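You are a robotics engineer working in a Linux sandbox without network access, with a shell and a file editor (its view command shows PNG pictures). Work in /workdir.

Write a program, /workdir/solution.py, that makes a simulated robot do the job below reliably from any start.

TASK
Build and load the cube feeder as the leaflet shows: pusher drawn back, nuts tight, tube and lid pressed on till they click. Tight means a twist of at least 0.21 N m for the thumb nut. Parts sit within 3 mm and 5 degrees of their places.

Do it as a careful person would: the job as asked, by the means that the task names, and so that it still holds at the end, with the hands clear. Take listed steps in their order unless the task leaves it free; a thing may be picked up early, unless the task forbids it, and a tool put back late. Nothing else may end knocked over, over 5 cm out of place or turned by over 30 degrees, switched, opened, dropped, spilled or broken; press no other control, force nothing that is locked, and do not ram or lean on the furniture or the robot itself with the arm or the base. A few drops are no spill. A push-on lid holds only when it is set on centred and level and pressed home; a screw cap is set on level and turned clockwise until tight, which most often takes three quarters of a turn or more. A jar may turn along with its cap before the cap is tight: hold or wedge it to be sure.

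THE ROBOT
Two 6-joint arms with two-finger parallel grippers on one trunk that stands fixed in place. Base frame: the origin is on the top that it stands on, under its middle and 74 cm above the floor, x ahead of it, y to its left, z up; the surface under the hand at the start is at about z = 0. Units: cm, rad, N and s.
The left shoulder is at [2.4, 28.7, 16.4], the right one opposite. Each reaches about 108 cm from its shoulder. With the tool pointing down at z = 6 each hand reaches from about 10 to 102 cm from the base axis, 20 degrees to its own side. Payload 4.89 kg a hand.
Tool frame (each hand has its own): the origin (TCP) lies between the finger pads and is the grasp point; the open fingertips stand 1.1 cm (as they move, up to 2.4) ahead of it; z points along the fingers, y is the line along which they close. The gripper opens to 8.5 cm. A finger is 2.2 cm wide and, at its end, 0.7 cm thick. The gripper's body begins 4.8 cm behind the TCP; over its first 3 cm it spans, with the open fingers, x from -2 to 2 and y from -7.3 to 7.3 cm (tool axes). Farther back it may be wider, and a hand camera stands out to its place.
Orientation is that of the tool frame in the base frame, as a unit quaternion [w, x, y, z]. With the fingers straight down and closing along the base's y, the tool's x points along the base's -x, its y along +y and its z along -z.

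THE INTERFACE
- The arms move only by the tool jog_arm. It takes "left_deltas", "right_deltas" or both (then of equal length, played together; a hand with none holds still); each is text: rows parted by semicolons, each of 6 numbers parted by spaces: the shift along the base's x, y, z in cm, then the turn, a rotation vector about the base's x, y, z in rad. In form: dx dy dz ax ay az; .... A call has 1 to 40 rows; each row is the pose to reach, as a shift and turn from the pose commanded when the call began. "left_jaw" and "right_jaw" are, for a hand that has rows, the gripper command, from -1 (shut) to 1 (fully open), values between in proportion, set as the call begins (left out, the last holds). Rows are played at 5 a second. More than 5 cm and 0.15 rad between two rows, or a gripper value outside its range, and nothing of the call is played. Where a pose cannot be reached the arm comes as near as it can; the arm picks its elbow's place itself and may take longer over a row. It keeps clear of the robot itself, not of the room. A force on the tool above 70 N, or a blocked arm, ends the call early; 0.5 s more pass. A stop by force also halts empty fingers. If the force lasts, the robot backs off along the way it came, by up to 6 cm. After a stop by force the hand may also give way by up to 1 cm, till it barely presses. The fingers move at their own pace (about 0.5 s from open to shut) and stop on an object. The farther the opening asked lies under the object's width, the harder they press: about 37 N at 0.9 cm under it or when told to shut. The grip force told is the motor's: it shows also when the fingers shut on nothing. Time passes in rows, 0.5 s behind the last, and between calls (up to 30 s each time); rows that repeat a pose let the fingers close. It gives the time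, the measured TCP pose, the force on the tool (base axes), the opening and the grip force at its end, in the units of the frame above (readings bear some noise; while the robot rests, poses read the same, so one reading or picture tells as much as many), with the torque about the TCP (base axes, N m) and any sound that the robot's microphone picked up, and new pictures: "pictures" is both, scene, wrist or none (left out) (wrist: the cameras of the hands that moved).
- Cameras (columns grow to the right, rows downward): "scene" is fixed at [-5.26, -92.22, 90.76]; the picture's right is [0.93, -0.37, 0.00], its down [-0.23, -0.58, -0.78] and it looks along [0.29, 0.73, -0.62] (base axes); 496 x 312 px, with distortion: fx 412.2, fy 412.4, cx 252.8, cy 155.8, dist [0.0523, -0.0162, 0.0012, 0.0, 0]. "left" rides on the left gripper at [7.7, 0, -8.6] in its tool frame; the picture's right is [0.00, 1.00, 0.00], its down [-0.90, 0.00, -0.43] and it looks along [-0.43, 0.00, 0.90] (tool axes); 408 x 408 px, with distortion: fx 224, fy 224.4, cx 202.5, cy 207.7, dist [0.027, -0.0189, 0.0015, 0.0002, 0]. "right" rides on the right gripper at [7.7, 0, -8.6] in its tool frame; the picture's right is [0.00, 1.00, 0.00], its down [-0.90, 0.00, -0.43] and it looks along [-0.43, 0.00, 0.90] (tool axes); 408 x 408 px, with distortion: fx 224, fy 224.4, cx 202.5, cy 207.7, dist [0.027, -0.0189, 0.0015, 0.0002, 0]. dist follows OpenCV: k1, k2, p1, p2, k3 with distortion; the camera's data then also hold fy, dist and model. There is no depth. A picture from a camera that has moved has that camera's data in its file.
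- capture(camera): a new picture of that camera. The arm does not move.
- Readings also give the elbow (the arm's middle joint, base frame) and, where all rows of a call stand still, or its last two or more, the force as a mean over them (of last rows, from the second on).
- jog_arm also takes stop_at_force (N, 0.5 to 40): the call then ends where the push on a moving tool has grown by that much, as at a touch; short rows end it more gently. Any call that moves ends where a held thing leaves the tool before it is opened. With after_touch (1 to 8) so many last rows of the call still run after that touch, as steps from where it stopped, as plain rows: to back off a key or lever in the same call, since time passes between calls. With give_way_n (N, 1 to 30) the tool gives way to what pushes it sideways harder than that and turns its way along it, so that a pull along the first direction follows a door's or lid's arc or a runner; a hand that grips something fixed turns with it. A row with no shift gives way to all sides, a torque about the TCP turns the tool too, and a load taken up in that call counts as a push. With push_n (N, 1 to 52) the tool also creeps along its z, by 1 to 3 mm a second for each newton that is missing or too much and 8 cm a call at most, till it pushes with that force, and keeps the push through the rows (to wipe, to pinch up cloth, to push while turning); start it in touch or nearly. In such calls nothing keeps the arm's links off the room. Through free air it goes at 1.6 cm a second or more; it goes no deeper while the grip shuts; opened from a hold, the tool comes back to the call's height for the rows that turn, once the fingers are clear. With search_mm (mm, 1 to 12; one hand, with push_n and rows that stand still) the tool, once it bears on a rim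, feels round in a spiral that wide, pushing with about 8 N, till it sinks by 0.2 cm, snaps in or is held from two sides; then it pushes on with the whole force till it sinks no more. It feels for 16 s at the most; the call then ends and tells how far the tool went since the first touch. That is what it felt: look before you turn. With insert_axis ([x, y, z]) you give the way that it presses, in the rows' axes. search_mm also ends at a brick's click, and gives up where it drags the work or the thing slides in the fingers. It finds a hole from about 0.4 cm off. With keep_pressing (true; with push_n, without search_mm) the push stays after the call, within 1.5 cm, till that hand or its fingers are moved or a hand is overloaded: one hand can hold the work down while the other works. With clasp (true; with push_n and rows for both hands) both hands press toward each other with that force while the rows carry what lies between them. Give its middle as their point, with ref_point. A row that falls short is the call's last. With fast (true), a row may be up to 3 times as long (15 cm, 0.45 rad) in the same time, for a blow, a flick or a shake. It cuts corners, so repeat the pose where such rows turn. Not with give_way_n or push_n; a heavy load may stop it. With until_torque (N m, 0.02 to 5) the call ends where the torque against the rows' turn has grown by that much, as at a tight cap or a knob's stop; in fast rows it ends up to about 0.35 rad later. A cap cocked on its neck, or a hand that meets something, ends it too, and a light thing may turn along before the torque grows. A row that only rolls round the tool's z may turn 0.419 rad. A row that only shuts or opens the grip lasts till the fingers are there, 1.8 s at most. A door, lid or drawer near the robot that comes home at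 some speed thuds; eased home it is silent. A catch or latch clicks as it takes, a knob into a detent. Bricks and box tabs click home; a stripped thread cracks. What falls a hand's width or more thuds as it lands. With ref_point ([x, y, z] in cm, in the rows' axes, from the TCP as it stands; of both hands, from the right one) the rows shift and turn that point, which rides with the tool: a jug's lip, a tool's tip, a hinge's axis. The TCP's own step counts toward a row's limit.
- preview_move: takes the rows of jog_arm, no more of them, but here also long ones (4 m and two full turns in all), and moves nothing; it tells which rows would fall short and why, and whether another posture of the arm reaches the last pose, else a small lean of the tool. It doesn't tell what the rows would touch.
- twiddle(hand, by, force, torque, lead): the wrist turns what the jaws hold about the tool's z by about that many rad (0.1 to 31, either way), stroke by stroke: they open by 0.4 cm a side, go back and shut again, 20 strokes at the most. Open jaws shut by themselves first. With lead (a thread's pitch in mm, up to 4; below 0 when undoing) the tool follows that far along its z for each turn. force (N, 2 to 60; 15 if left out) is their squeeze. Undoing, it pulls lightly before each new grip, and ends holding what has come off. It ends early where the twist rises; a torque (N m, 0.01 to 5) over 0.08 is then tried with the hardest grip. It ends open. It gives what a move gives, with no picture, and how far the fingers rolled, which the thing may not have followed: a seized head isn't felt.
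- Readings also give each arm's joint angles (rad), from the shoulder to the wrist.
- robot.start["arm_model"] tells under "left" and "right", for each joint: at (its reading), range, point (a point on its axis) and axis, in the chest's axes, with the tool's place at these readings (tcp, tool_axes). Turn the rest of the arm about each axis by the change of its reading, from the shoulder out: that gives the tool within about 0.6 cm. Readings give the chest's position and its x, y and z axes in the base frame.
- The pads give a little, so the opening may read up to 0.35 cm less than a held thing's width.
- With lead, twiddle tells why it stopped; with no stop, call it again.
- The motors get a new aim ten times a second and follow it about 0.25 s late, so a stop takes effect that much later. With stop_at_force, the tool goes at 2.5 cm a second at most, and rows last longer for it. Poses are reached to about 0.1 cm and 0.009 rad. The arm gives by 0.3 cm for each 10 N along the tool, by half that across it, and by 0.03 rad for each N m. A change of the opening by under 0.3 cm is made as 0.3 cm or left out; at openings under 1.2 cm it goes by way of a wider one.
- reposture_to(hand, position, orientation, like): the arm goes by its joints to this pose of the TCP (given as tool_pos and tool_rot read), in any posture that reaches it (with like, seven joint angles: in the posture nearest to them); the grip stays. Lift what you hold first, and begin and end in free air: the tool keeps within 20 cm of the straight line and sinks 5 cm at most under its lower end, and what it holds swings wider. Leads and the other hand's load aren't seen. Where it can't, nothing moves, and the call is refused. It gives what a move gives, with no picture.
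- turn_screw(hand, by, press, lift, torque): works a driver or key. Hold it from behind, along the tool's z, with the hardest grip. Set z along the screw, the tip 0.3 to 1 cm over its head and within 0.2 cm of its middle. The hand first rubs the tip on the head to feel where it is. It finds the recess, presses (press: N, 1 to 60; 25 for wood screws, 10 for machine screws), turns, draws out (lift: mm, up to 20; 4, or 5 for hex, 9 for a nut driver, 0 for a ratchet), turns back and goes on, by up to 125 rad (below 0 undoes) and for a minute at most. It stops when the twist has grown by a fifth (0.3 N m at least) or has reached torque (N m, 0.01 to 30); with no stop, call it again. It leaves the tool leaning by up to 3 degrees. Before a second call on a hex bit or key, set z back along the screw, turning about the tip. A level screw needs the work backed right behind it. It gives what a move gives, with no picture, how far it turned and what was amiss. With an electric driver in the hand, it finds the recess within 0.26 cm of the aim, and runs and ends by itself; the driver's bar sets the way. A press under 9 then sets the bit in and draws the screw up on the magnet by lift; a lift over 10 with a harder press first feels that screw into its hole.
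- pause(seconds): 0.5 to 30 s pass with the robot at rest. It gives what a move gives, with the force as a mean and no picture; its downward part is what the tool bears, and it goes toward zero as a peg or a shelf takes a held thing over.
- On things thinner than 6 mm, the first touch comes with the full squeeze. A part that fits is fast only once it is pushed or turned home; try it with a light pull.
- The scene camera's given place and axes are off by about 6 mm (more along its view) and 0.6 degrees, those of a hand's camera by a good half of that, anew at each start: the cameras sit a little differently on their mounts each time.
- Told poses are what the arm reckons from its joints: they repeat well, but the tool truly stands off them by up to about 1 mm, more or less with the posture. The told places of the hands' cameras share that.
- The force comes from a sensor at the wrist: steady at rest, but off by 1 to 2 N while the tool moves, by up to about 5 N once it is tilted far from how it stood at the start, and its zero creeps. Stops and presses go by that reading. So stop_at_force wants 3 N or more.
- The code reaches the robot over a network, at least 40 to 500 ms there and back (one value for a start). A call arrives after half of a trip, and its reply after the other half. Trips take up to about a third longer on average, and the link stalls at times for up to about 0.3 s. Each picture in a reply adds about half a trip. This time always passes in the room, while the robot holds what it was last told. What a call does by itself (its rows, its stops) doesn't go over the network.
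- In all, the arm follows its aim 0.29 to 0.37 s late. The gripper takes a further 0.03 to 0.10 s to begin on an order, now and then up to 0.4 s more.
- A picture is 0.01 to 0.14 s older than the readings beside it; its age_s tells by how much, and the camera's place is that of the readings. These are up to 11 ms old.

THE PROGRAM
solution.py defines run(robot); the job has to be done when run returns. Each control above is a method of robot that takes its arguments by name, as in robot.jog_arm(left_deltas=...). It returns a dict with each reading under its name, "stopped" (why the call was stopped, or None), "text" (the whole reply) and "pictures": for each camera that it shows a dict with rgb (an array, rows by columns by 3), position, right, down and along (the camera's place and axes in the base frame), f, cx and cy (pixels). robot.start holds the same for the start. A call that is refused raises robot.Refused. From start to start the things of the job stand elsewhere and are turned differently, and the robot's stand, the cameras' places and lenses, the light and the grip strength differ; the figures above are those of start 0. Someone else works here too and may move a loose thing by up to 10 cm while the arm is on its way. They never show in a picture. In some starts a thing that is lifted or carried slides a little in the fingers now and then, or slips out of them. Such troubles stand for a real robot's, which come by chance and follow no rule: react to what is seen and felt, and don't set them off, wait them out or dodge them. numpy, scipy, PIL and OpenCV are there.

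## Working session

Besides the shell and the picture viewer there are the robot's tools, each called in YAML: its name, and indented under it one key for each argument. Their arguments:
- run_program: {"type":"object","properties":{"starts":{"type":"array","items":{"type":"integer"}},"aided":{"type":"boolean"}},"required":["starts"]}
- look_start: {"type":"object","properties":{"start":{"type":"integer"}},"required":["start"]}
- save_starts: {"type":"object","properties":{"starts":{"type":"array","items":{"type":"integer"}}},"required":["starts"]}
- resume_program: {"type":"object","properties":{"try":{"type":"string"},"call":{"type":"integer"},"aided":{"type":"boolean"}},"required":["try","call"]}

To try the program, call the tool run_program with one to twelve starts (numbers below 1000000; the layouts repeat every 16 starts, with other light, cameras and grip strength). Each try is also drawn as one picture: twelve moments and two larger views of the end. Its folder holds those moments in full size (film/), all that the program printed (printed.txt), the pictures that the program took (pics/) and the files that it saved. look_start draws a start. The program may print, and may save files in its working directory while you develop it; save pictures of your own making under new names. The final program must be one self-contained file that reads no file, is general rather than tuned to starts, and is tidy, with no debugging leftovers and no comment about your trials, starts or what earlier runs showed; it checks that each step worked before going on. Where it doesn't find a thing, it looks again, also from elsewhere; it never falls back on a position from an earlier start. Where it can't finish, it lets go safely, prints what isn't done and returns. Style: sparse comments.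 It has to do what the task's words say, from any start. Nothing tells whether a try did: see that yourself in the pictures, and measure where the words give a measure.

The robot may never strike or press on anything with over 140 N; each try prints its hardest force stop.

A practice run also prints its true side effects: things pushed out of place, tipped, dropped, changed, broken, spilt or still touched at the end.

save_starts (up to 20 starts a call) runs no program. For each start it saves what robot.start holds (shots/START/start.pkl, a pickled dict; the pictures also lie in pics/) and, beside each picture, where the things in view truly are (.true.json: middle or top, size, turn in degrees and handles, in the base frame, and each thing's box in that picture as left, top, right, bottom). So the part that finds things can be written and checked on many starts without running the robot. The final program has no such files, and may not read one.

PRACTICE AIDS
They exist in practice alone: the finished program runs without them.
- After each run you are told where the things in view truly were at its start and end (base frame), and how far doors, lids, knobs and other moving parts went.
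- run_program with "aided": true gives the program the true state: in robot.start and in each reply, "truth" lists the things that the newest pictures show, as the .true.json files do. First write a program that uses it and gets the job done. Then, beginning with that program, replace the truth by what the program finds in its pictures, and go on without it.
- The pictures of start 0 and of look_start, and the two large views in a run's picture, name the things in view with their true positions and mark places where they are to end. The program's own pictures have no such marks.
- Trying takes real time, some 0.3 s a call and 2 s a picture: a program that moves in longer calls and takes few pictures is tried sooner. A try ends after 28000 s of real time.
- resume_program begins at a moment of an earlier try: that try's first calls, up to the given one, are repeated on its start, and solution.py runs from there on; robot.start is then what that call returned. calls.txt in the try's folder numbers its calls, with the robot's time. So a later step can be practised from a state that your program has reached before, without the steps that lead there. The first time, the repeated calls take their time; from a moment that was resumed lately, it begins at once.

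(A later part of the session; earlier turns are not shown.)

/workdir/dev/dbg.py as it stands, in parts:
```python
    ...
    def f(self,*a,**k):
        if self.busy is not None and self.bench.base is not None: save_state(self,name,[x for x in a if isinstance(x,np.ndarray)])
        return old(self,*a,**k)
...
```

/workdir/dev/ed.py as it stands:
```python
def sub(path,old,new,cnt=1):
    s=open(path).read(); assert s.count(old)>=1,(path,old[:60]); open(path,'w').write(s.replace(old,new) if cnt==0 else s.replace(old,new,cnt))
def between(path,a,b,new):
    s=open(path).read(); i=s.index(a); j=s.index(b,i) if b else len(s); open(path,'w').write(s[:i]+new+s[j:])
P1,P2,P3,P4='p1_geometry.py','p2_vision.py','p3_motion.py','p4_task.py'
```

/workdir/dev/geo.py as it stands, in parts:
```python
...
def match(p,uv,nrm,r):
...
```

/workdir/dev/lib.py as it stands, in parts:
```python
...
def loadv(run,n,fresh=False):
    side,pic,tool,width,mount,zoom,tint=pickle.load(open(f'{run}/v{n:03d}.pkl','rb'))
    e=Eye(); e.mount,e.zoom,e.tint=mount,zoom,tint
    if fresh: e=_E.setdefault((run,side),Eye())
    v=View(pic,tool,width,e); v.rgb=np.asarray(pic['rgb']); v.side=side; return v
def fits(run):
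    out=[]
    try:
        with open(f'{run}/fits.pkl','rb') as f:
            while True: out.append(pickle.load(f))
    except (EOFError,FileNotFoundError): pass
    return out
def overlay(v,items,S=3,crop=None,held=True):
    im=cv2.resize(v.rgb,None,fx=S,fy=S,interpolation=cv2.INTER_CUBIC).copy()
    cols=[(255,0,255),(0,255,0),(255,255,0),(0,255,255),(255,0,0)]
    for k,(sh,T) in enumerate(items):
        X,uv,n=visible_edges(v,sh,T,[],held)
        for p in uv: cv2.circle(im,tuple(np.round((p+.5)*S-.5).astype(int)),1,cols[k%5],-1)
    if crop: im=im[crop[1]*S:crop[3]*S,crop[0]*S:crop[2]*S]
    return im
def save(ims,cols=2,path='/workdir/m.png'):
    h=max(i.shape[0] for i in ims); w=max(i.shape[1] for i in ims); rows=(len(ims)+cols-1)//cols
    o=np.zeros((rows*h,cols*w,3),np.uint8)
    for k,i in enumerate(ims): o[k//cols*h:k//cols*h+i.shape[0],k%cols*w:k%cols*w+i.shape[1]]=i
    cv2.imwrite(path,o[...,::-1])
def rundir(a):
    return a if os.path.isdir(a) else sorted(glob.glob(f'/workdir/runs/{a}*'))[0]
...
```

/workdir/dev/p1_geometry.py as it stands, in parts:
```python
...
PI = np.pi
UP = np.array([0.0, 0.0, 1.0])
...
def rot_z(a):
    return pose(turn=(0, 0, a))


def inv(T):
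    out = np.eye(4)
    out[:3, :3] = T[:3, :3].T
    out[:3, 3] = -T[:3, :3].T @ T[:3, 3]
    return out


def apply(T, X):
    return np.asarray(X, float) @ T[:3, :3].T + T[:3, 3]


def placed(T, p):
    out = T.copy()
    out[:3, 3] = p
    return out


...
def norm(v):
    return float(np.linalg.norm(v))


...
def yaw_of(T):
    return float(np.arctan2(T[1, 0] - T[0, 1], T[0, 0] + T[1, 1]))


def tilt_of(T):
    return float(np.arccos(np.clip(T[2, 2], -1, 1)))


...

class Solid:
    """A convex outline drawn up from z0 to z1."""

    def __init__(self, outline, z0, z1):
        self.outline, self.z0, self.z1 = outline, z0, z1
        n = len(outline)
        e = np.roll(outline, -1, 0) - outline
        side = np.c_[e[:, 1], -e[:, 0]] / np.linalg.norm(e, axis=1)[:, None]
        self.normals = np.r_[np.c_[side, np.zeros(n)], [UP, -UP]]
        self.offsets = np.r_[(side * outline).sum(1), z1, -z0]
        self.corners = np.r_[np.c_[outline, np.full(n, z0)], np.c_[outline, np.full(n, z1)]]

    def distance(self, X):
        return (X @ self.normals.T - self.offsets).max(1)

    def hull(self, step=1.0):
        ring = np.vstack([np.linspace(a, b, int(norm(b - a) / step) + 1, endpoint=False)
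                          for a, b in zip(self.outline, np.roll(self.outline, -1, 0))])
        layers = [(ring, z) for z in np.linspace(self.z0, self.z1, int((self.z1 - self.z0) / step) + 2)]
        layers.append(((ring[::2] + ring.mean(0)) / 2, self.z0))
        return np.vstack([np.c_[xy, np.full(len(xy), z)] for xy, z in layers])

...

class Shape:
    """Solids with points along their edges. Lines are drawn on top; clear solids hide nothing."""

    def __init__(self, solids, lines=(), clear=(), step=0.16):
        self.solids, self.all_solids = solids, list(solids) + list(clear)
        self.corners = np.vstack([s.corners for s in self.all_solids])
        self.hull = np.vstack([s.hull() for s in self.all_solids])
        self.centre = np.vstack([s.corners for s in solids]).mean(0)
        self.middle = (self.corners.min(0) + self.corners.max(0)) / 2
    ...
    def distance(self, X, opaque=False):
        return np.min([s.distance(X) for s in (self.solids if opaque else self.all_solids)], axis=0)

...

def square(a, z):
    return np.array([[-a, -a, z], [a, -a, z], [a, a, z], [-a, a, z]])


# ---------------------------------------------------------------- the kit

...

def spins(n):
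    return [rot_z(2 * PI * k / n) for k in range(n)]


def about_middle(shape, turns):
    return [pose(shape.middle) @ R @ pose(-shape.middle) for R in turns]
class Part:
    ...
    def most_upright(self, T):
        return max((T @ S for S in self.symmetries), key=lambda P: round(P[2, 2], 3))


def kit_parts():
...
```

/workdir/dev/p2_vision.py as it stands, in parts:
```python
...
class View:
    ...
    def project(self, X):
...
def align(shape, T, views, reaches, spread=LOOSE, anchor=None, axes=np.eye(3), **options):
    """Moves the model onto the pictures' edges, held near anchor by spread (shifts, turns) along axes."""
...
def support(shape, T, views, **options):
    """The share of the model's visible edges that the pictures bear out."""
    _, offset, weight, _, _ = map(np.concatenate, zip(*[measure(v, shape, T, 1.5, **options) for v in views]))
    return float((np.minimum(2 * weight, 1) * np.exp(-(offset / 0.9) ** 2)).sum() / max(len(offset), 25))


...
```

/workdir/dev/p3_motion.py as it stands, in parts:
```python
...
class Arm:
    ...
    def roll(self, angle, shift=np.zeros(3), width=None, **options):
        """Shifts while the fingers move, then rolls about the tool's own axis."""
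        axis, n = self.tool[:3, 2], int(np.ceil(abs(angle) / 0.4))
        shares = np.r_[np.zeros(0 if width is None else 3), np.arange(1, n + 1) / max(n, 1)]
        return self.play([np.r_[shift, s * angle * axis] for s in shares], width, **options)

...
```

```bash
cd /workdir; grep -n -A14 "in hand tube" runs/021_start14/log.txt | cut -c1-190 | head -70
```

```text
86:[c237 v51 436s] in hand tube (0.59, [0.0, -0.01, 0.06], 0) (0.69, [0.12, -0.01, -0.08], 0)
87-[c238 v51 439s] set down tube [ 0.01 -0.05  0.02]
88-[c244 v53 445s] examined tube right 0.66 [ 43.49 -18.3    4.66] [60.   6.3]
89-[c246 v54 449s] above tube 0.66 [ 0.29 -0.22 -0.01] lean 6 depth 1.0 w 4.0
90-[c250 v54 455s] gripped tube 3.99 31.9 [-0.4 -0.3  1.5]
91:[c253 v55 458s] in hand tube (0.68, [0.0, 0.0, -0.05], 0) (0.68, [0.03, 0.0, -0.09], 0)
92-[c254 v55 461s] set down tube [-0.03 -0.06  0.  ]
93-[c260 v57 468s] examined tube right 0.69 [ 43.57 -18.42   4.6 ] [60.2  3.6]
94-[c262 v58 471s] above tube 0.5 [ 0.15 -0.1   0.01] lean 0 depth 0.9 w 4.0
95-[c265 v58 477s] gripped tube 3.99 31.8 [ 0.  -0.6  0.8]
96:[c268 v59 481s] in hand tube (0.32, [0.0, 0.03, -0.03], 0) (0.6, [-0.73, -0.11, 0.7], 1)
97-[c268 v59 481s] base 0.76 [ 0.044 -0.061  0.   ] 0.09
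98-[c268 v59 481s] tracked bridge 0.69 [-0.06  0.04  0.  ] 0.0
99-[c271 v59 486s] lowered [ 0.05 -0.03  0.32] [-0.5 -0.1  1.8]
100-[c272 v59 488s] pressed home [0.09 0.   0.27] [-3.8 -2.5 26.9]
101-[c273 v59 490s] pressed home [ 0.11 -0.02  0.02] [-5.  -3.1 31.4]
102-[c274 v59 492s] pressed home [ 0.13  0.03 -1.6 ] [-4.6 -3.7 30.7]
103-[c274 v59 492s] TROUBLE the tube did not click
104:[c278 v60 498s] in hand tube (0.04, [0.0, -0.03, 0.14], 0) (0.59, [1.23, 0.0, 0.16], 42)
105-[c279 v60 500s] set down tube [-0.01 -0.04 -0.66]
106-[c284 v61 514s] base 0.85 [-0.162  0.102 -0.   ] -0.06
107-[c284 v61 514s] doubtful tube 0.17
108-[c284 v61 514s] sighted tube False [(0.62, [26.2, 13.8, 4.2], 18)]
109-[c288 v63 519s] examined tube left 0.68 [25.57 14.65  4.57] [50.1 11.2]
110-[c290 v64 524s] above tube 0.46 [ 0.   -0.09  0.  ] lean 11 depth 1.0 w 4.0
111-[c293 v64 529s] gripped tube 4.03 31.8 [0.1 0.2 1.5]
112:[c296 v65 532s] in hand tube (0.47, [-0.0, 0.03, -0.15], 0) (0.58, [-0.52, 0.03, -0.03], -11)
113-[c298 v65 535s] set down tube [ 0.05 -0.02  0.14]
114-[c304 v67 542s] examined tube left 0.65 [26.27 14.66  4.6 ] [59.4  8.7]
115-[c306 v68 546s] above tube 0.51 [ 0.06 -0.11 -0.  ] lean 9 depth 1.0 w 4.0
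116-[c313 v68 555s] gripped tube 3.99 31.8 [0.5 0.4 0.6]
117:[c316 v69 558s] in hand tube (0.53, [0.0, 0.02, -0.03], 0) (0.64, [-0.04, 0.02, -0.07], -3)
118-[c317 v69 561s] set down tube [ 0.03 -0.04  0.26]
119-[c323 v71 568s] examined tube left 0.7 [26.84 13.9   4.63] [60.2  2.9]
120-[c325 v72 571s] above tube 0.54 [ 0.08 -0.1   0.01] lean 0 depth 0.9 w 4.0
121-[c328 v72 576s] gripped tube 3.99 31.8 [-0.1  0.   0.7]
122:[c331 v73 580s] in hand tube (0.33, [0.0, 0.03, 0.03], 0) (0.57, [-0.58, -0.1, 0.69], 1)
123-[c331 v73 580s] base 0.66 [ 0.02   0.003 -0.   ] 0.01
124-[c331 v73 580s] tracked bridge 0.55 [ 0.03 -0.05 -0.  ] -0.2
125-[c334 v73 584s] lowered [-0.03 -0.    0.35] [0.2 0.8 1. ]
126-[c335 v73 587s] pressed home [ 0.09 -0.06  0.27] [-2.6  2.5 26.4]
127-[c336 v73 589s] pressed home [ 0.12 -0.2  -0.09] [-2.4  1.3 30.6]
128-[c337 v73 591s] pressed home [ 0.34 -0.34 -1.77] [ 4.3 -4.7 29.3]
129-[c337 v73 591s] TROUBLE the tube did not click
130:[c341 v74 597s] in hand tube (-0.02, [0.0, 0.09, -0.08], 0) (0.75, [1.17, -0.0, -0.47], 45)
131-[c342 v74 599s] set down tube [ 0.03  0.02 -0.62]
132-[c346 v75 604s] base 0.85 [-0.013  0.012 -0.   ] -0.01
133-[c346 v75 604s] doubtful tube 0.07
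134-[c346 v75 604s] sighted tube False [(0.61, [26.1, 14.2, 4.2], 18)]
135-[c350 v77 609s] sighted tube False [(0.66, [25.0, 15.0, 4.7], 19)]
136-[c354 v79 615s] examined tube left 0.65 [25.63 14.55  4.56] [51.2  7.1]
137-[c356 v80 621s] above tube 0.63 [ 0.08  0.02 -0.01] lean 7 depth 1.0 w 4.0
138-[c360 v80 627s] gripped tube 3.99 31.9 [0.1 0.4 1.1]
139:[c363 v81 629s] in hand tube (0.67, [-0.0, 0.05, -0.13], 0) (0.67, [0.07, 0.05, -0.17], 1)
140-[c364 v81 632s] set down tube [-0.   -0.02  0.03]
141-[c370 v83 641s] examined tube left 0.74 [26.49 14.1   4.61] [59.7  0.4]
142-[c372 v84 646s] above tube 0.71 [ 0.06 -0.04  0.01] lean 0 depth 0.9 w 4.0
143-[c375 v84 652s] gripped tube 3.99 31.6 [-0.2 -0.3  0.6]
144:[c378 v85 656s] in hand tube (0.65, [0.0, 0.04, 0.01], 0) (0.66, [0.11, 0.04, -0.1], 1)
145-[c378 v85 656s] base 0.79 [-0.021  0.019  0.   ] -0.05
146-[c378 v85 656s] tracked bridge 0.55 [ 0.06  0.03 -0.  ] 0.3
147-[c381 v85 660s] lowered [0.05 0.01 0.15] [-0.5  0.7  1. ]
148-[c382 v85 662s]    > jog_arm  {'heard': 'snap'} [37.32  0.09 13.11] [-8.   3.  27.5]
149-[c382 v85 662s] pressed home [ 0.01 -0.02  0.01] [-8.   3.  27.5]
150-[c389 v87 671s] base 0.78 [ 0.019  0.004 -0.   ] 0.2
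151-[c389 v87 671s] confirm tube 0.78 0.69 [-0.01 -0.04  0.1 ] [ 0.5 -0.5]
152-[c389 v87 671s] tracked tube 0.68 [-0.02 -0.01  0.  ] -0.5
153-[c393 v89 676s] base 0.66 [ 0.032 -0.     0.001] -0.24
154-[c393 v89 676s] confirm pusher 0.66 0.75 [ 0.09 -0.01  0.08] [ 0.4 -0. ]
155-[c393 v89 676s] tracked pusher 0.66 [-0.02  0.    0.  ] 0.7
```

```bash
cd /workdir/dev; sed -n 4,13p ../runs/021_start13/log.txt | cut -c1-170; sed -n '76,85p' ../runs/021_start14/log.txt | cut -c1-150; cat > show.py <<'EOF'
# show.py scale cols half run:n[:shape] ... crops around the last fit of that shape
from lib import *
S=float(sys.argv[1]); S=int(S) if S==int(S) else S; cols=int(sys.argv[2]); h=int(sys.argv[3]); ims=[]
for a in sys.argv[4:]:
    r,n,*k=a.split(':'); r=rundir(r); n=int(n); v=loadv(r,n); it=[]; crop=None
    if k:
        F=[(s,T) for name,T,vs,s in fits(r) if name==k[0] and n in vs]
        T=max(F,key=lambda f:f[0])[1]; sh=globals()[k[0]]; it=[] if 'raw' in k else [(sh,T)]
        u=np.clip(v.project(apply(T,sh.middle))[0].astype(int),h,408-h); crop=(u[0]-h,u[1]-h,u[0]+h,u[1]+h)
    im=overlay(v,it,S if k else S*2*h/408,crop); cv2.putText(im,a[-16:],(4,16),0,.5,(255,255,255),1); ims.append(im)
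save(ims,cols)
EOF
python3 show.py 3 4 65 021_start14:56:TUBE 021_start14:57:TUBE 021_start14:58:TUBE 021_start14:59:TUBE 021_start14:52:TUBE:raw 021_start14:53:TUBE:raw 021_start14:85:TUBE:raw 021_start14:59:TUBE:raw 021_start2:27:PUSHER 021_start2:28:PUSHER 021_start13:1 021_start13:21
```

```text
[c31 v13 65s] board [ 36.15 -15.81] 0.6 leaflet [ 53.  -13.4]
[c31 v13 65s] sighted pusher False [(0.85, [43.4, -1.6, 3.7], 2), (0.76, [43.4, -1.6, 3.9], 1)]
[c31 v13 65s] sighted bridge False [(0.87, [27.3, 14.4, 1.6], 11)]
[c31 v13 65s] sighted tube False [(0.68, [48.2, -25.5, 4.7], 7)]
[c31 v13 65s] sighted lid False [(0.8, [46.5, -38.5, 2.6], 0), (0.47, [28.5, 14.8, 3.3], 81)]
[c31 v13 65s] sighted first nut False [(0.89, [36.7, 2.8, 2.0], 3), (0.86, [45.2, -14.8, 2.1], 4)]
[c31 v13 65s] sighted second nut False [(0.86, [45.2, -14.8, 2.1], 4), (0.86, [45.2, -14.8, 2.1], 4)]
[c31 v13 65s] sighted red cube False [(0.82, [36.8, -43.4, 2.3], 3), (0.37, [29.9, 23.0, 0.8], 5)]
[c31 v13 65s] sighted yellow cube False [(0.8, [35.7, -31.0, 2.7], 6), (0.74, [35.7, -31.0, 2.6], 2)]
[c31 v13 65s] sighted green cube False [(0.8, [27.6, -42.1, 2.4], 1), (0.43, [47.8, 22.8, 1.9], 15)]
[c198 v44 382s] wrenched 0.01 [0.21 0.19 0.13 0.13 0.16 0.24] [ 0.7 -0.1  0.5] 2.9
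[c208 v44 394s] wrenched 0.02 [0.29 0.29 0.21 0.2  0.04 0.1 ] [-3.3  2.4  1.3] 2.9
[c214 v44 401s] wrenched -0.01 [0.41] [ 1.2 -0.2  0.2] 2.9
[c221 v46 410s] base 0.73 [-0.021  0.057  0.   ] 0.36
[c221 v46 410s] confirm second nut 0.83 0.85 [ 0.01 -0.01  0.06] [ 0.  -4.7]
[c221 v46 410s] tracked second nut 0.78 [0.01 0.01 0.  ] -4.8
[c224 v47 419s] base 0.75 [ 0.159 -0.074  0.   ] -0.08
[c228 v49 424s] examined tube right 0.64 [ 41.79 -14.31   4.65] [74.7  6.9]
[c230 v50 427s] above tube 0.67 [ 0.06 -0.14 -0.01] lean 7 depth 1.0 w 4.0
[c234 v50 433s] gripped tube 3.99 32.2 [-0.2 -0.5  0.9]
```

View /workdir/m.png

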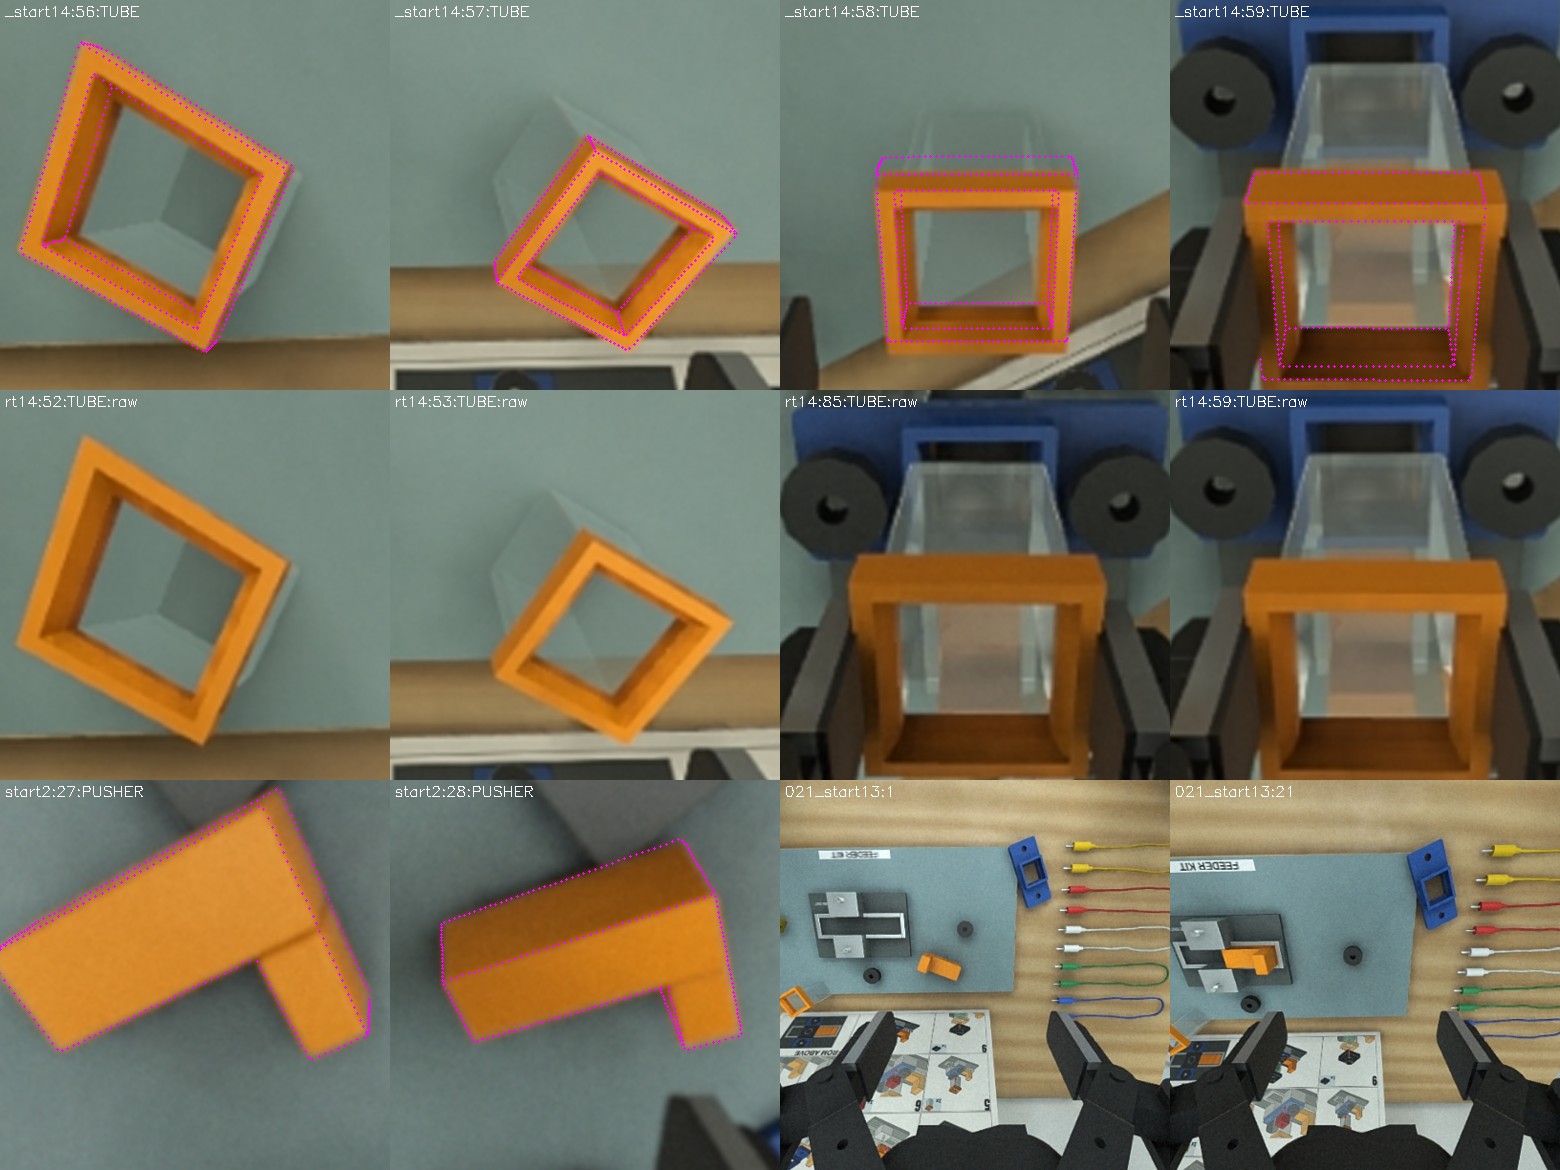

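```bash
cd /workdir/dev; cat > e.py <<'EOF'
from ed import *
between(P1,'class Solid:','    def distance(self, X):','''class Solid:
    """A convex outline drawn up from z0 to z1, where it may have become another one with parallel sides."""

    def __init__(self, outline, z0, z1, top=None):
        self.outline, self.z0, self.z1 = outline, z0, z1
        low = np.c_[outline, np.full(len(outline), z0)]
        high = np.c_[outline if top is None else top, np.full(len(outline), z1)]
        side = np.cross(np.roll(low, -1, 0) - low, high - low)
        side /= np.linalg.norm(side, axis=1)[:, None]
        self.normals = np.r_[side, [UP, -UP]]
        self.offsets = np.r_[(side * low).sum(1), z1, -z0]
        self.corners = np.r_[low, high]

''')
sub(P1,'class Shape:','''def funnel(outer, low, high, z0, z1):
    def side(inner, R):
        return np.array([[-outer, -outer], [outer, -outer], [inner, -inner], [-inner, -inner]]) @ R[:2, :2].T

    return [Solid(side(low, R), z0, z1, side(high, R)) for R in spins(4)]


class Shape:''')
s=open(P1).read(); blk='''def spins(n):
    return [rot_z(2 * PI * k / n) for k in range(n)]


'''
s=s.replace(blk,'').replace('def inv(T):',blk+'def inv(T):'); open(P1,'w').write(s)
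between(P1,'def square(a, z):','# ---------------------------------------------------------------- the kit','')
EOF
python3 e.py; cat > tfun.py <<'EOF'
from lib import *
import re
from scipy.optimize import minimize
sets=[]
for r in sorted(glob.glob('/workdir/runs/021_*')+glob.glob('/workdir/runs/019_*')):
    F=fits(r)
    for l in open(r+'/log.txt'):
        m=re.match(r'\[c(\d+) v(\d+) .*(examined|confirm) tube',l)
        if m:
            n=int(m[2]); T=max([(s,T) for k,T,vs,s in F if k=='TUBE' and vs==[n-1,n]],key=lambda f:f[0])[1]
            P=kit_parts()['tube']; T=P.most_upright(T); c=apply(T,(0,0,6.1)); T=placed(rot_z(yaw_of(T)),c-6.1*UP)
            if len([s for s in sets if s[3]==r])<2: sets.append(([loadv(r,n-1),loadv(r,n)],T,m[3],r))
print(len(sets))
def mk(p): return Shape(funnel(p[0],p[1],p[2],6.6-p[3],6.6),step=0.2)
def ev(p,reach=(2,1.5,1.2)):
    sh=mk(p); out=[]
    for vs,T,_,_ in sets:
        A=align(sh,T,vs,reach,(1,1,1,1e-3,1e-3,1)); out.append((support(sh,A,vs),A))
    return out
p=np.array([2,1.42,1.65,1.0])
o=ev(p,(4,3,2,1.5)); sets=[(s[0],A,*s[2:]) for s,(_,A) in zip(sets,o)]
for it in range(2):
    for k,d in((1,.04),(2,.04),(3,.07),(0,.02)):
        res=[(np.mean([s for s,_ in ev(p+j*d*np.eye(4)[k],(1.5,1.2))]),j) for j in(-2,-1,0,1,2)]; p=p+max(res)[1]*d*np.eye(4)[k]
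    print(p,max(res))
sh=mk(p)
for (vs,T,k,r),(s,A) in zip(sets,ev(p)):
    B=align(sh,A,vs,(2,1.5,1.2)); print(r[-8:],k,round(s,2),round(A[2,3],2),'free tilt',round(np.degrees(tilt_of(B)),1))
EOF
python3 tfun.py
```

```text
12
[2.   1.38 1.65 1.  ] (np.float64(0.74121790705304), 0)
[2.   1.38 1.65 1.  ] (np.float64(0.74121790705304), 0)
_start11 examined 0.78 1.42 free tilt 0.6
_start11 confirm 0.74 5.79 free tilt 1.4
9_start4 examined 0.84 1.29 free tilt 0.7
9_start4 confirm 0.75 5.81 free tilt 0.5
_start12 examined 0.16 -3.69 free tilt 8.3
_start12 examined 0.79 1.25 free tilt 1.0
_start14 examined 0.82 1.31 free tilt 0.3
_start14 examined 0.79 1.32 free tilt 0.5
1_start6 examined 0.79 1.28 free tilt 0.2
1_start6 confirm 0.83 5.8 free tilt 0.2
1_start9 examined 0.81 1.3 free tilt 0.4
1_start9 examined 0.81 1.26 free tilt 0.2
```

```bash
cd /workdir/dev; wc -l p*.py dbg.py lib.py; cat mk.sh; cat p1_geometry.py
```

```text
  311 p1_geometry.py
  495 p2_vision.py
  351 p3_motion.py
  811 p4_task.py
   51 dbg.py
   31 lib.py
 2050 total
#!/bin/bash
# mk.sh [extra files]: build a dev solution
cd /workdir/dev; cat p1_geometry.py p2_vision.py p3_motion.py p4_task.py "$@" > ../solution.py; python3 -m py_compile ../solution.py
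"""Builds and loads the cube feeder.

Every part is found in the hand cameras by fitting its 3-D model to the picture.
Poses are 4 x 4 matrices in the base frame; lengths are in cm, angles in rad.
"""
import contextlib
import functools
import itertools

import cv2
import numpy as np
from scipy.spatial.transform import Rotation

PI = np.pi
UP = np.array([0.0, 0.0, 1.0])
BOARD_TOP = 1.2
BOARD_SIZE = (26.0, 56.0)


# ---------------------------------------------------------------- geometry

def pose(p=(0, 0, 0), turn=(0, 0, 0)):
    T = np.eye(4)
    T[:3, :3] = Rotation.from_rotvec(turn).as_matrix()
    T[:3, 3] = p
    return T


def rot_x(a):
    return pose(turn=(a, 0, 0))


def rot_y(a):
    return pose(turn=(0, a, 0))


def rot_z(a):
    return pose(turn=(0, 0, a))


def spins(n):
    return [rot_z(2 * PI * k / n) for k in range(n)]


def inv(T):
    out = np.eye(4)
    out[:3, :3] = T[:3, :3].T
    out[:3, 3] = -T[:3, :3].T @ T[:3, 3]
    return out


def apply(T, X):
    return np.asarray(X, float) @ T[:3, :3].T + T[:3, 3]


def placed(T, p):
    out = T.copy()
    out[:3, 3] = p
    return out


def shifted(T, d):
    return placed(T, T[:3, 3] + d)


def turn_between(A, B):
    return Rotation.from_matrix(B[:3, :3] @ A[:3, :3].T).as_rotvec()


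def blend(A, B, s):
    return placed(pose(turn=s * turn_between(A, B)) @ A, (1 - s) * A[:3, 3] + s * B[:3, 3])


def norm(v):
    return float(np.linalg.norm(v))


def wrap(a, period=2 * PI):
    return (a + period / 2) % period - period / 2


def yaw_of(T):
    return float(np.arctan2(T[1, 0] - T[0, 1], T[0, 0] + T[1, 1]))


def tilt_of(T):
    return float(np.arccos(np.clip(T[2, 2], -1, 1)))


DOWN = rot_y(PI)


def polygon(x, y, r, n):
    a = np.arange(n) * 2 * PI / n
    return np.c_[x + r * np.cos(a), y + r * np.sin(a)]


class Solid:
    """A convex outline drawn up from z0 to z1, where it may have become another one with parallel sides."""

    def __init__(self, outline, z0, z1, top=None):
        self.outline, self.z0, self.z1 = outline, z0, z1
        low = np.c_[outline, np.full(len(outline), z0)]
        high = np.c_[outline if top is None else top, np.full(len(outline), z1)]
        side = np.cross(np.roll(low, -1, 0) - low, high - low)
        side /= np.linalg.norm(side, axis=1)[:, None]
        self.normals = np.r_[side, [UP, -UP]]
        self.offsets = np.r_[(side * low).sum(1), z1, -z0]
        self.corners = np.r_[low, high]

    def distance(self, X):
        return (X @ self.normals.T - self.offsets).max(1)

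    def hull(self, step=1.0):
        ring = np.vstack([np.linspace(a, b, int(norm(b - a) / step) + 1, endpoint=False)
                          for a, b in zip(self.outline, np.roll(self.outline, -1, 0))])
        layers = [(ring, z) for z in np.linspace(self.z0, self.z1, int((self.z1 - self.z0) / step) + 2)]
        layers.append(((ring[::2] + ring.mean(0)) / 2, self.z0))
        return np.vstack([np.c_[xy, np.full(len(xy), z)] for xy, z in layers])

    def blocks(self, X, eye, grow):
        a = self.offsets + grow - X @ self.normals.T
        b = (eye - X) @ self.normals.T
        t = a / np.where(np.abs(b) < 1e-9, 1e-9, b)
        leave = np.where(b > -1e-9, t, 1.0).min(1)
        enter = np.where(b <= -1e-9, t, 0.0).max(1)
        return leave > enter


def box(x0, x1, y0, y1, z0, z1):
    y0, y1 = sorted((y0, y1))
    return Solid(np.array([[x0, y0], [x1, y0], [x1, y1], [x0, y1]], float), z0, z1)


def frame(ax, ay, inner, z0, z1):
    return [box(-ax, ax, inner, ay, z0, z1), box(-ax, ax, -ay, -inner, z0, z1),
            box(inner, ax, -inner, inner, z0, z1), box(-ax, -inner, -inner, inner, z0, z1)]


def funnel(outer, low, high, z0, z1):
    def side(inner, R):
        return np.array([[-outer, -outer], [outer, -outer], [inner, -inner], [-inner, -inner]]) @ R[:2, :2].T

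    return [Solid(side(low, R), z0, z1, side(high, R)) for R in spins(4)]


class Shape:
    """Solids with points along their edges. Lines are drawn on top; clear solids hide nothing."""

    def __init__(self, solids, lines=(), clear=(), step=0.16):
        self.solids, self.all_solids = solids, list(solids) + list(clear)
        self.corners = np.vstack([s.corners for s in self.all_solids])
        self.hull = np.vstack([s.hull() for s in self.all_solids])
        self.centre = np.vstack([s.corners for s in solids]).mean(0)
        self.middle = (self.corners.min(0) + self.corners.max(0)) / 2
        self.radius = np.linalg.norm(self.corners - self.middle, axis=1).max()
        edges = []
        for s in solids:
            n = len(s.outline)
            for i in range(n):
                a, b = s.corners[[i, n + i]], s.corners[[(i + 1) % n, n + (i + 1) % n]]
                edges += [(a[0], b[0], 0), (a[1], b[1], 0), (a[0], a[1], int(n > 4))]
        for loop in lines:
            edges += [(a, b, 2) for a, b in zip(loop, np.roll(loop, -1, 0))]
        points, tangents, kinds = [], [], []
        for a, b, kind in edges:
            n = max(1, int(norm(b - a) / step))
            points.append(a + np.outer((np.arange(n) + 0.5) / n, b - a))
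            tangents.append(np.tile((b - a) / norm(b - a), (n, 1)))
            kinds.append(np.full(n, kind))
        P, T, kind = np.vstack(points), np.vstack(tangents), np.concatenate(kinds)
        u = np.cross(T, UP)
        u[np.linalg.norm(u, axis=1) < 0.1] = (1, 0, 0)
        v = np.cross(T, u)
        filled = sum((self.distance(P + 0.02 * (np.cos(a) * u + np.sin(a) * v), True) < 0).astype(int)
                     for a in (np.arange(8) + 0.5) * PI / 4)
        keep = (kind > 0) | ((filled != 4) & (filled < 8))
        self.points, self.tangents, self.smooth = P[keep], T[keep], kind[keep] == 1

    def distance(self, X, opaque=False):
        return np.min([s.distance(X) for s in (self.solids if opaque else self.all_solids)], axis=0)

    def blocks(self, X, eye, grow=-0.012):
        return np.any([s.blocks(X, eye, grow) for s in self.solids], axis=0)


def circle(x, y, r, z):
    return np.c_[polygon(x, y, r, 14), np.full(14, z)]


# ---------------------------------------------------------------- the kit

CHUTE_X, STUD_Y, STUD_TOP = 1.2, 4.0, 5.25
FLOOR, BLOCK_TOP, DECK, SOCKET_TOP = 1.0, 3.7, 4.5, 5.5
TUBE_HEIGHT, CUBE_SIZE = 6.6, 2.5


def base_shape():
    solids = [box(-8.4, 8.4, -5.6, 5.6, 0.2, FLOOR), box(-8.06, -7.42, -2.1, 2.1, FLOOR, 2.2),
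              box(6.86, 7.5, -2.1, 2.1, FLOOR, 1.6)]
    for s in (1, -1):
        solids += [box(-1.2, 3.6, 1.5 * s, 5.3 * s, FLOOR, BLOCK_TOP),
                   box(-7.42, -1.2, 1.5 * s, 2.1 * s, FLOOR, 2.2),
                   box(3.6, 6.86, 1.5 * s, 2.1 * s, FLOOR, 1.6),
                   Solid(polygon(CHUTE_X, STUD_Y * s, 0.33, 10), BLOCK_TOP, STUD_TOP)]
    return Shape(solids, step=0.25)


def cube_shape():
    h = CUBE_SIZE / 2
    a = h - 0.045  # the rounded edges show a little inside the faces
    holes = [np.roll(circle(0, 0, 0.35, s * h), k, 1) + (0, 0, h) for s in (1, -1) for k in range(3)]
    return Shape([box(-a, a, -a, a, h - a, h + a)], holes, step=0.12)


BASE = base_shape()
CUBE = cube_shape()
PUSHER = Shape([box(-3.5, 3.5, -1.4, 1.4, 0, 2.4), box(-3.5, -1.95, -1.4, 1.4, 2.4, 5.0)])
BRIDGE = Shape(frame(2.4, 5.3, 1.44, 0, 0.8) + frame(2.1, 2.1, 1.71, 0.8, 1.8),
               [circle(0, s * STUD_Y, 0.45, z) for s in (1, -1) for z in (0, 0.8)])
NUT = Shape([Solid(polygon(0, 0, 1.5, 12), 0.5, 1.5), Solid(polygon(0, 0, 0.84, 16), 0, 0.5)],
            [circle(0, 0, 0.42, z) for z in (0, 1.5)], step=0.1)
TUBE = Shape(frame(2.0, 2.0, 1.65, 5.6, TUBE_HEIGHT), clear=[box(-1.66, 1.66, -1.66, 1.66, 0, 5.6)], step=0.12)
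LID = Shape([box(-2.35, 2.35, -2.35, 2.35, 0, 1.1), Solid(polygon(0, 0, 0.92, 24), 1.1, 2.6)], step=0.12)
BOARD = Shape([box(-BOARD_SIZE[0] / 2, BOARD_SIZE[0] / 2, -BOARD_SIZE[1] / 2, BOARD_SIZE[1] / 2, 0, BOARD_TOP)], step=0.6)
LEAFLET = Shape([Solid(np.array([[-0.2, -1], [20, -1], [14, 27], [13, 27], [-0.2, 0.5]]), -22, 22)], step=9)


def about_middle(shape, turns):
    return [pose(shape.middle) @ R @ pose(-shape.middle) for R in turns]


class Part:
    """A loose part. Its rests are the ways in which it may lie, each with the step and span of its turn."""

    def __init__(self, name, shape, colour, symmetries, rests):
        self.name, self.shape, self.colour = name, shape, colour
        self.symmetries = about_middle(shape, symmetries)
        self.rests = [rot_z(np.radians(a)) @ R for R, step, span in rests for a in np.arange(0, span, step)]
        self.pose = self.last_seen = None
        self.fitted = self.fast = self.done = self.sought = False
        self.false_alarms, self.failures = [], 0

    @property
    def middle(self):
        return apply(self.pose, self.shape.middle)

    def most_upright(self, T):
        return max((T @ S for S in self.symmetries), key=lambda P: round(P[2, 2], 3))


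def kit_parts():
    level, side, over = np.eye(4), rot_x(PI / 2), rot_x(PI)
    cube_faces = [level, over, side, rot_x(-PI / 2), rot_y(PI / 2), rot_y(-PI / 2)]
    parts = [
        Part("pusher", PUSHER, "orange", spins(1),
             [(R, 12, 360) for R in (level, side, rot_x(-PI / 2), rot_y(-PI / 2), rot_y(PI / 2), rot_y(PI + 0.45))]),
        Part("bridge", BRIDGE, "blue", spins(2),
             [(level, 10, 180), (over, 10, 180), (side, 15, 360), (rot_y(PI / 2), 12, 360), (rot_x(PI + 0.3), 12, 360)]),
        Part("tube", TUBE, "orange", spins(4), [(level, 10, 90), (over, 10, 90), (rot_x(PI / 2 - 0.06), 12, 360)]),
        Part("lid", LID, "dark", spins(4), [(level, 10, 90), (over, 10, 90), (side, 20, 360), (rot_x(2.3), 20, 360)])]
    for name in ("first nut", "second nut"):
        parts.append(Part(name, NUT, "dark", spins(12),
                          [(level, 10, 30), (over, 10, 30)] + [(rot_x(a), 30, 360) for a in (0.55, 1.0, PI / 2, 2.3)]))
    for colour in ("red", "yellow", "green"):
        parts.append(Part(colour + " cube", CUBE, colour, [F @ S for F in cube_faces for S in spins(4)],
                          [(level, 10, 90), (rot_x(0.5), 20, 360)]))
    return {part.name: part for part in parts}


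# ---------------------------------------------------------------- the gripper

FULL_OPEN = 8.5
CAMERA = pose((7.7, 0, -8.6)) @ rot_y(-0.4445) @ rot_z(PI / 2)


def reach_of(width):
    """How far the fingertips stand ahead of the TCP at this opening."""
    return np.sqrt(5.7 ** 2 - (width / 2 - 0.6) ** 2) - 3.33


def finger_solids(width):
    y, tip = width / 2, reach_of(width)
    out = []
    for s in (1, -1):
        out += [box(-1.1, 1.1, s * y, s * (y + 0.75), tip - 3.75, tip),
                box(-0.75, 0.75, s * (y + 0.7), s * (y + 1.45), tip - 4.5, tip - 1.2),
                box(-1.9, 1.9, s * y, s * (y + 2.0), tip - 6.5, tip - 3.9),
                box(-1.4, 1.4, s * (y + 1.5), s * (y + 3.2), tip - 7.0, tip - 4.9)]
    return out


def skin(solid, step):
    low, high = solid.corners.min(0), solid.corners.max(0)
    axes = [np.linspace(a, b, int(np.ceil((b - a) / step)) + 1) for a, b in zip(low, high)]
    X = np.array(list(itertools.product(*axes)))
    return X[np.abs(solid.distance(X)) < 1e-6]


def ring_points(r, heights):
    return np.vstack([np.c_[polygon(0, 0, r, 12), np.full(12, z)] for z in heights])


HAND_BODY = np.vstack([skin(box(-2, 2, -7.3, 7.3, -9, -4.8), 2.0), skin(box(2, 10.5, -3, 3, -13, -7.2), 2.0),
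                       ring_points(4.3, (-8, -11, -14, -17)), ring_points(6.0, (-20, -24, -28))])


@functools.lru_cache(64)
def hand_points(width):
    steps = (0.55, 1.1, 1.5, 2.0) * 2
    return np.vstack([skin(s, step) for s, step in zip(finger_solids(width), steps)] + [HAND_BODY])
```

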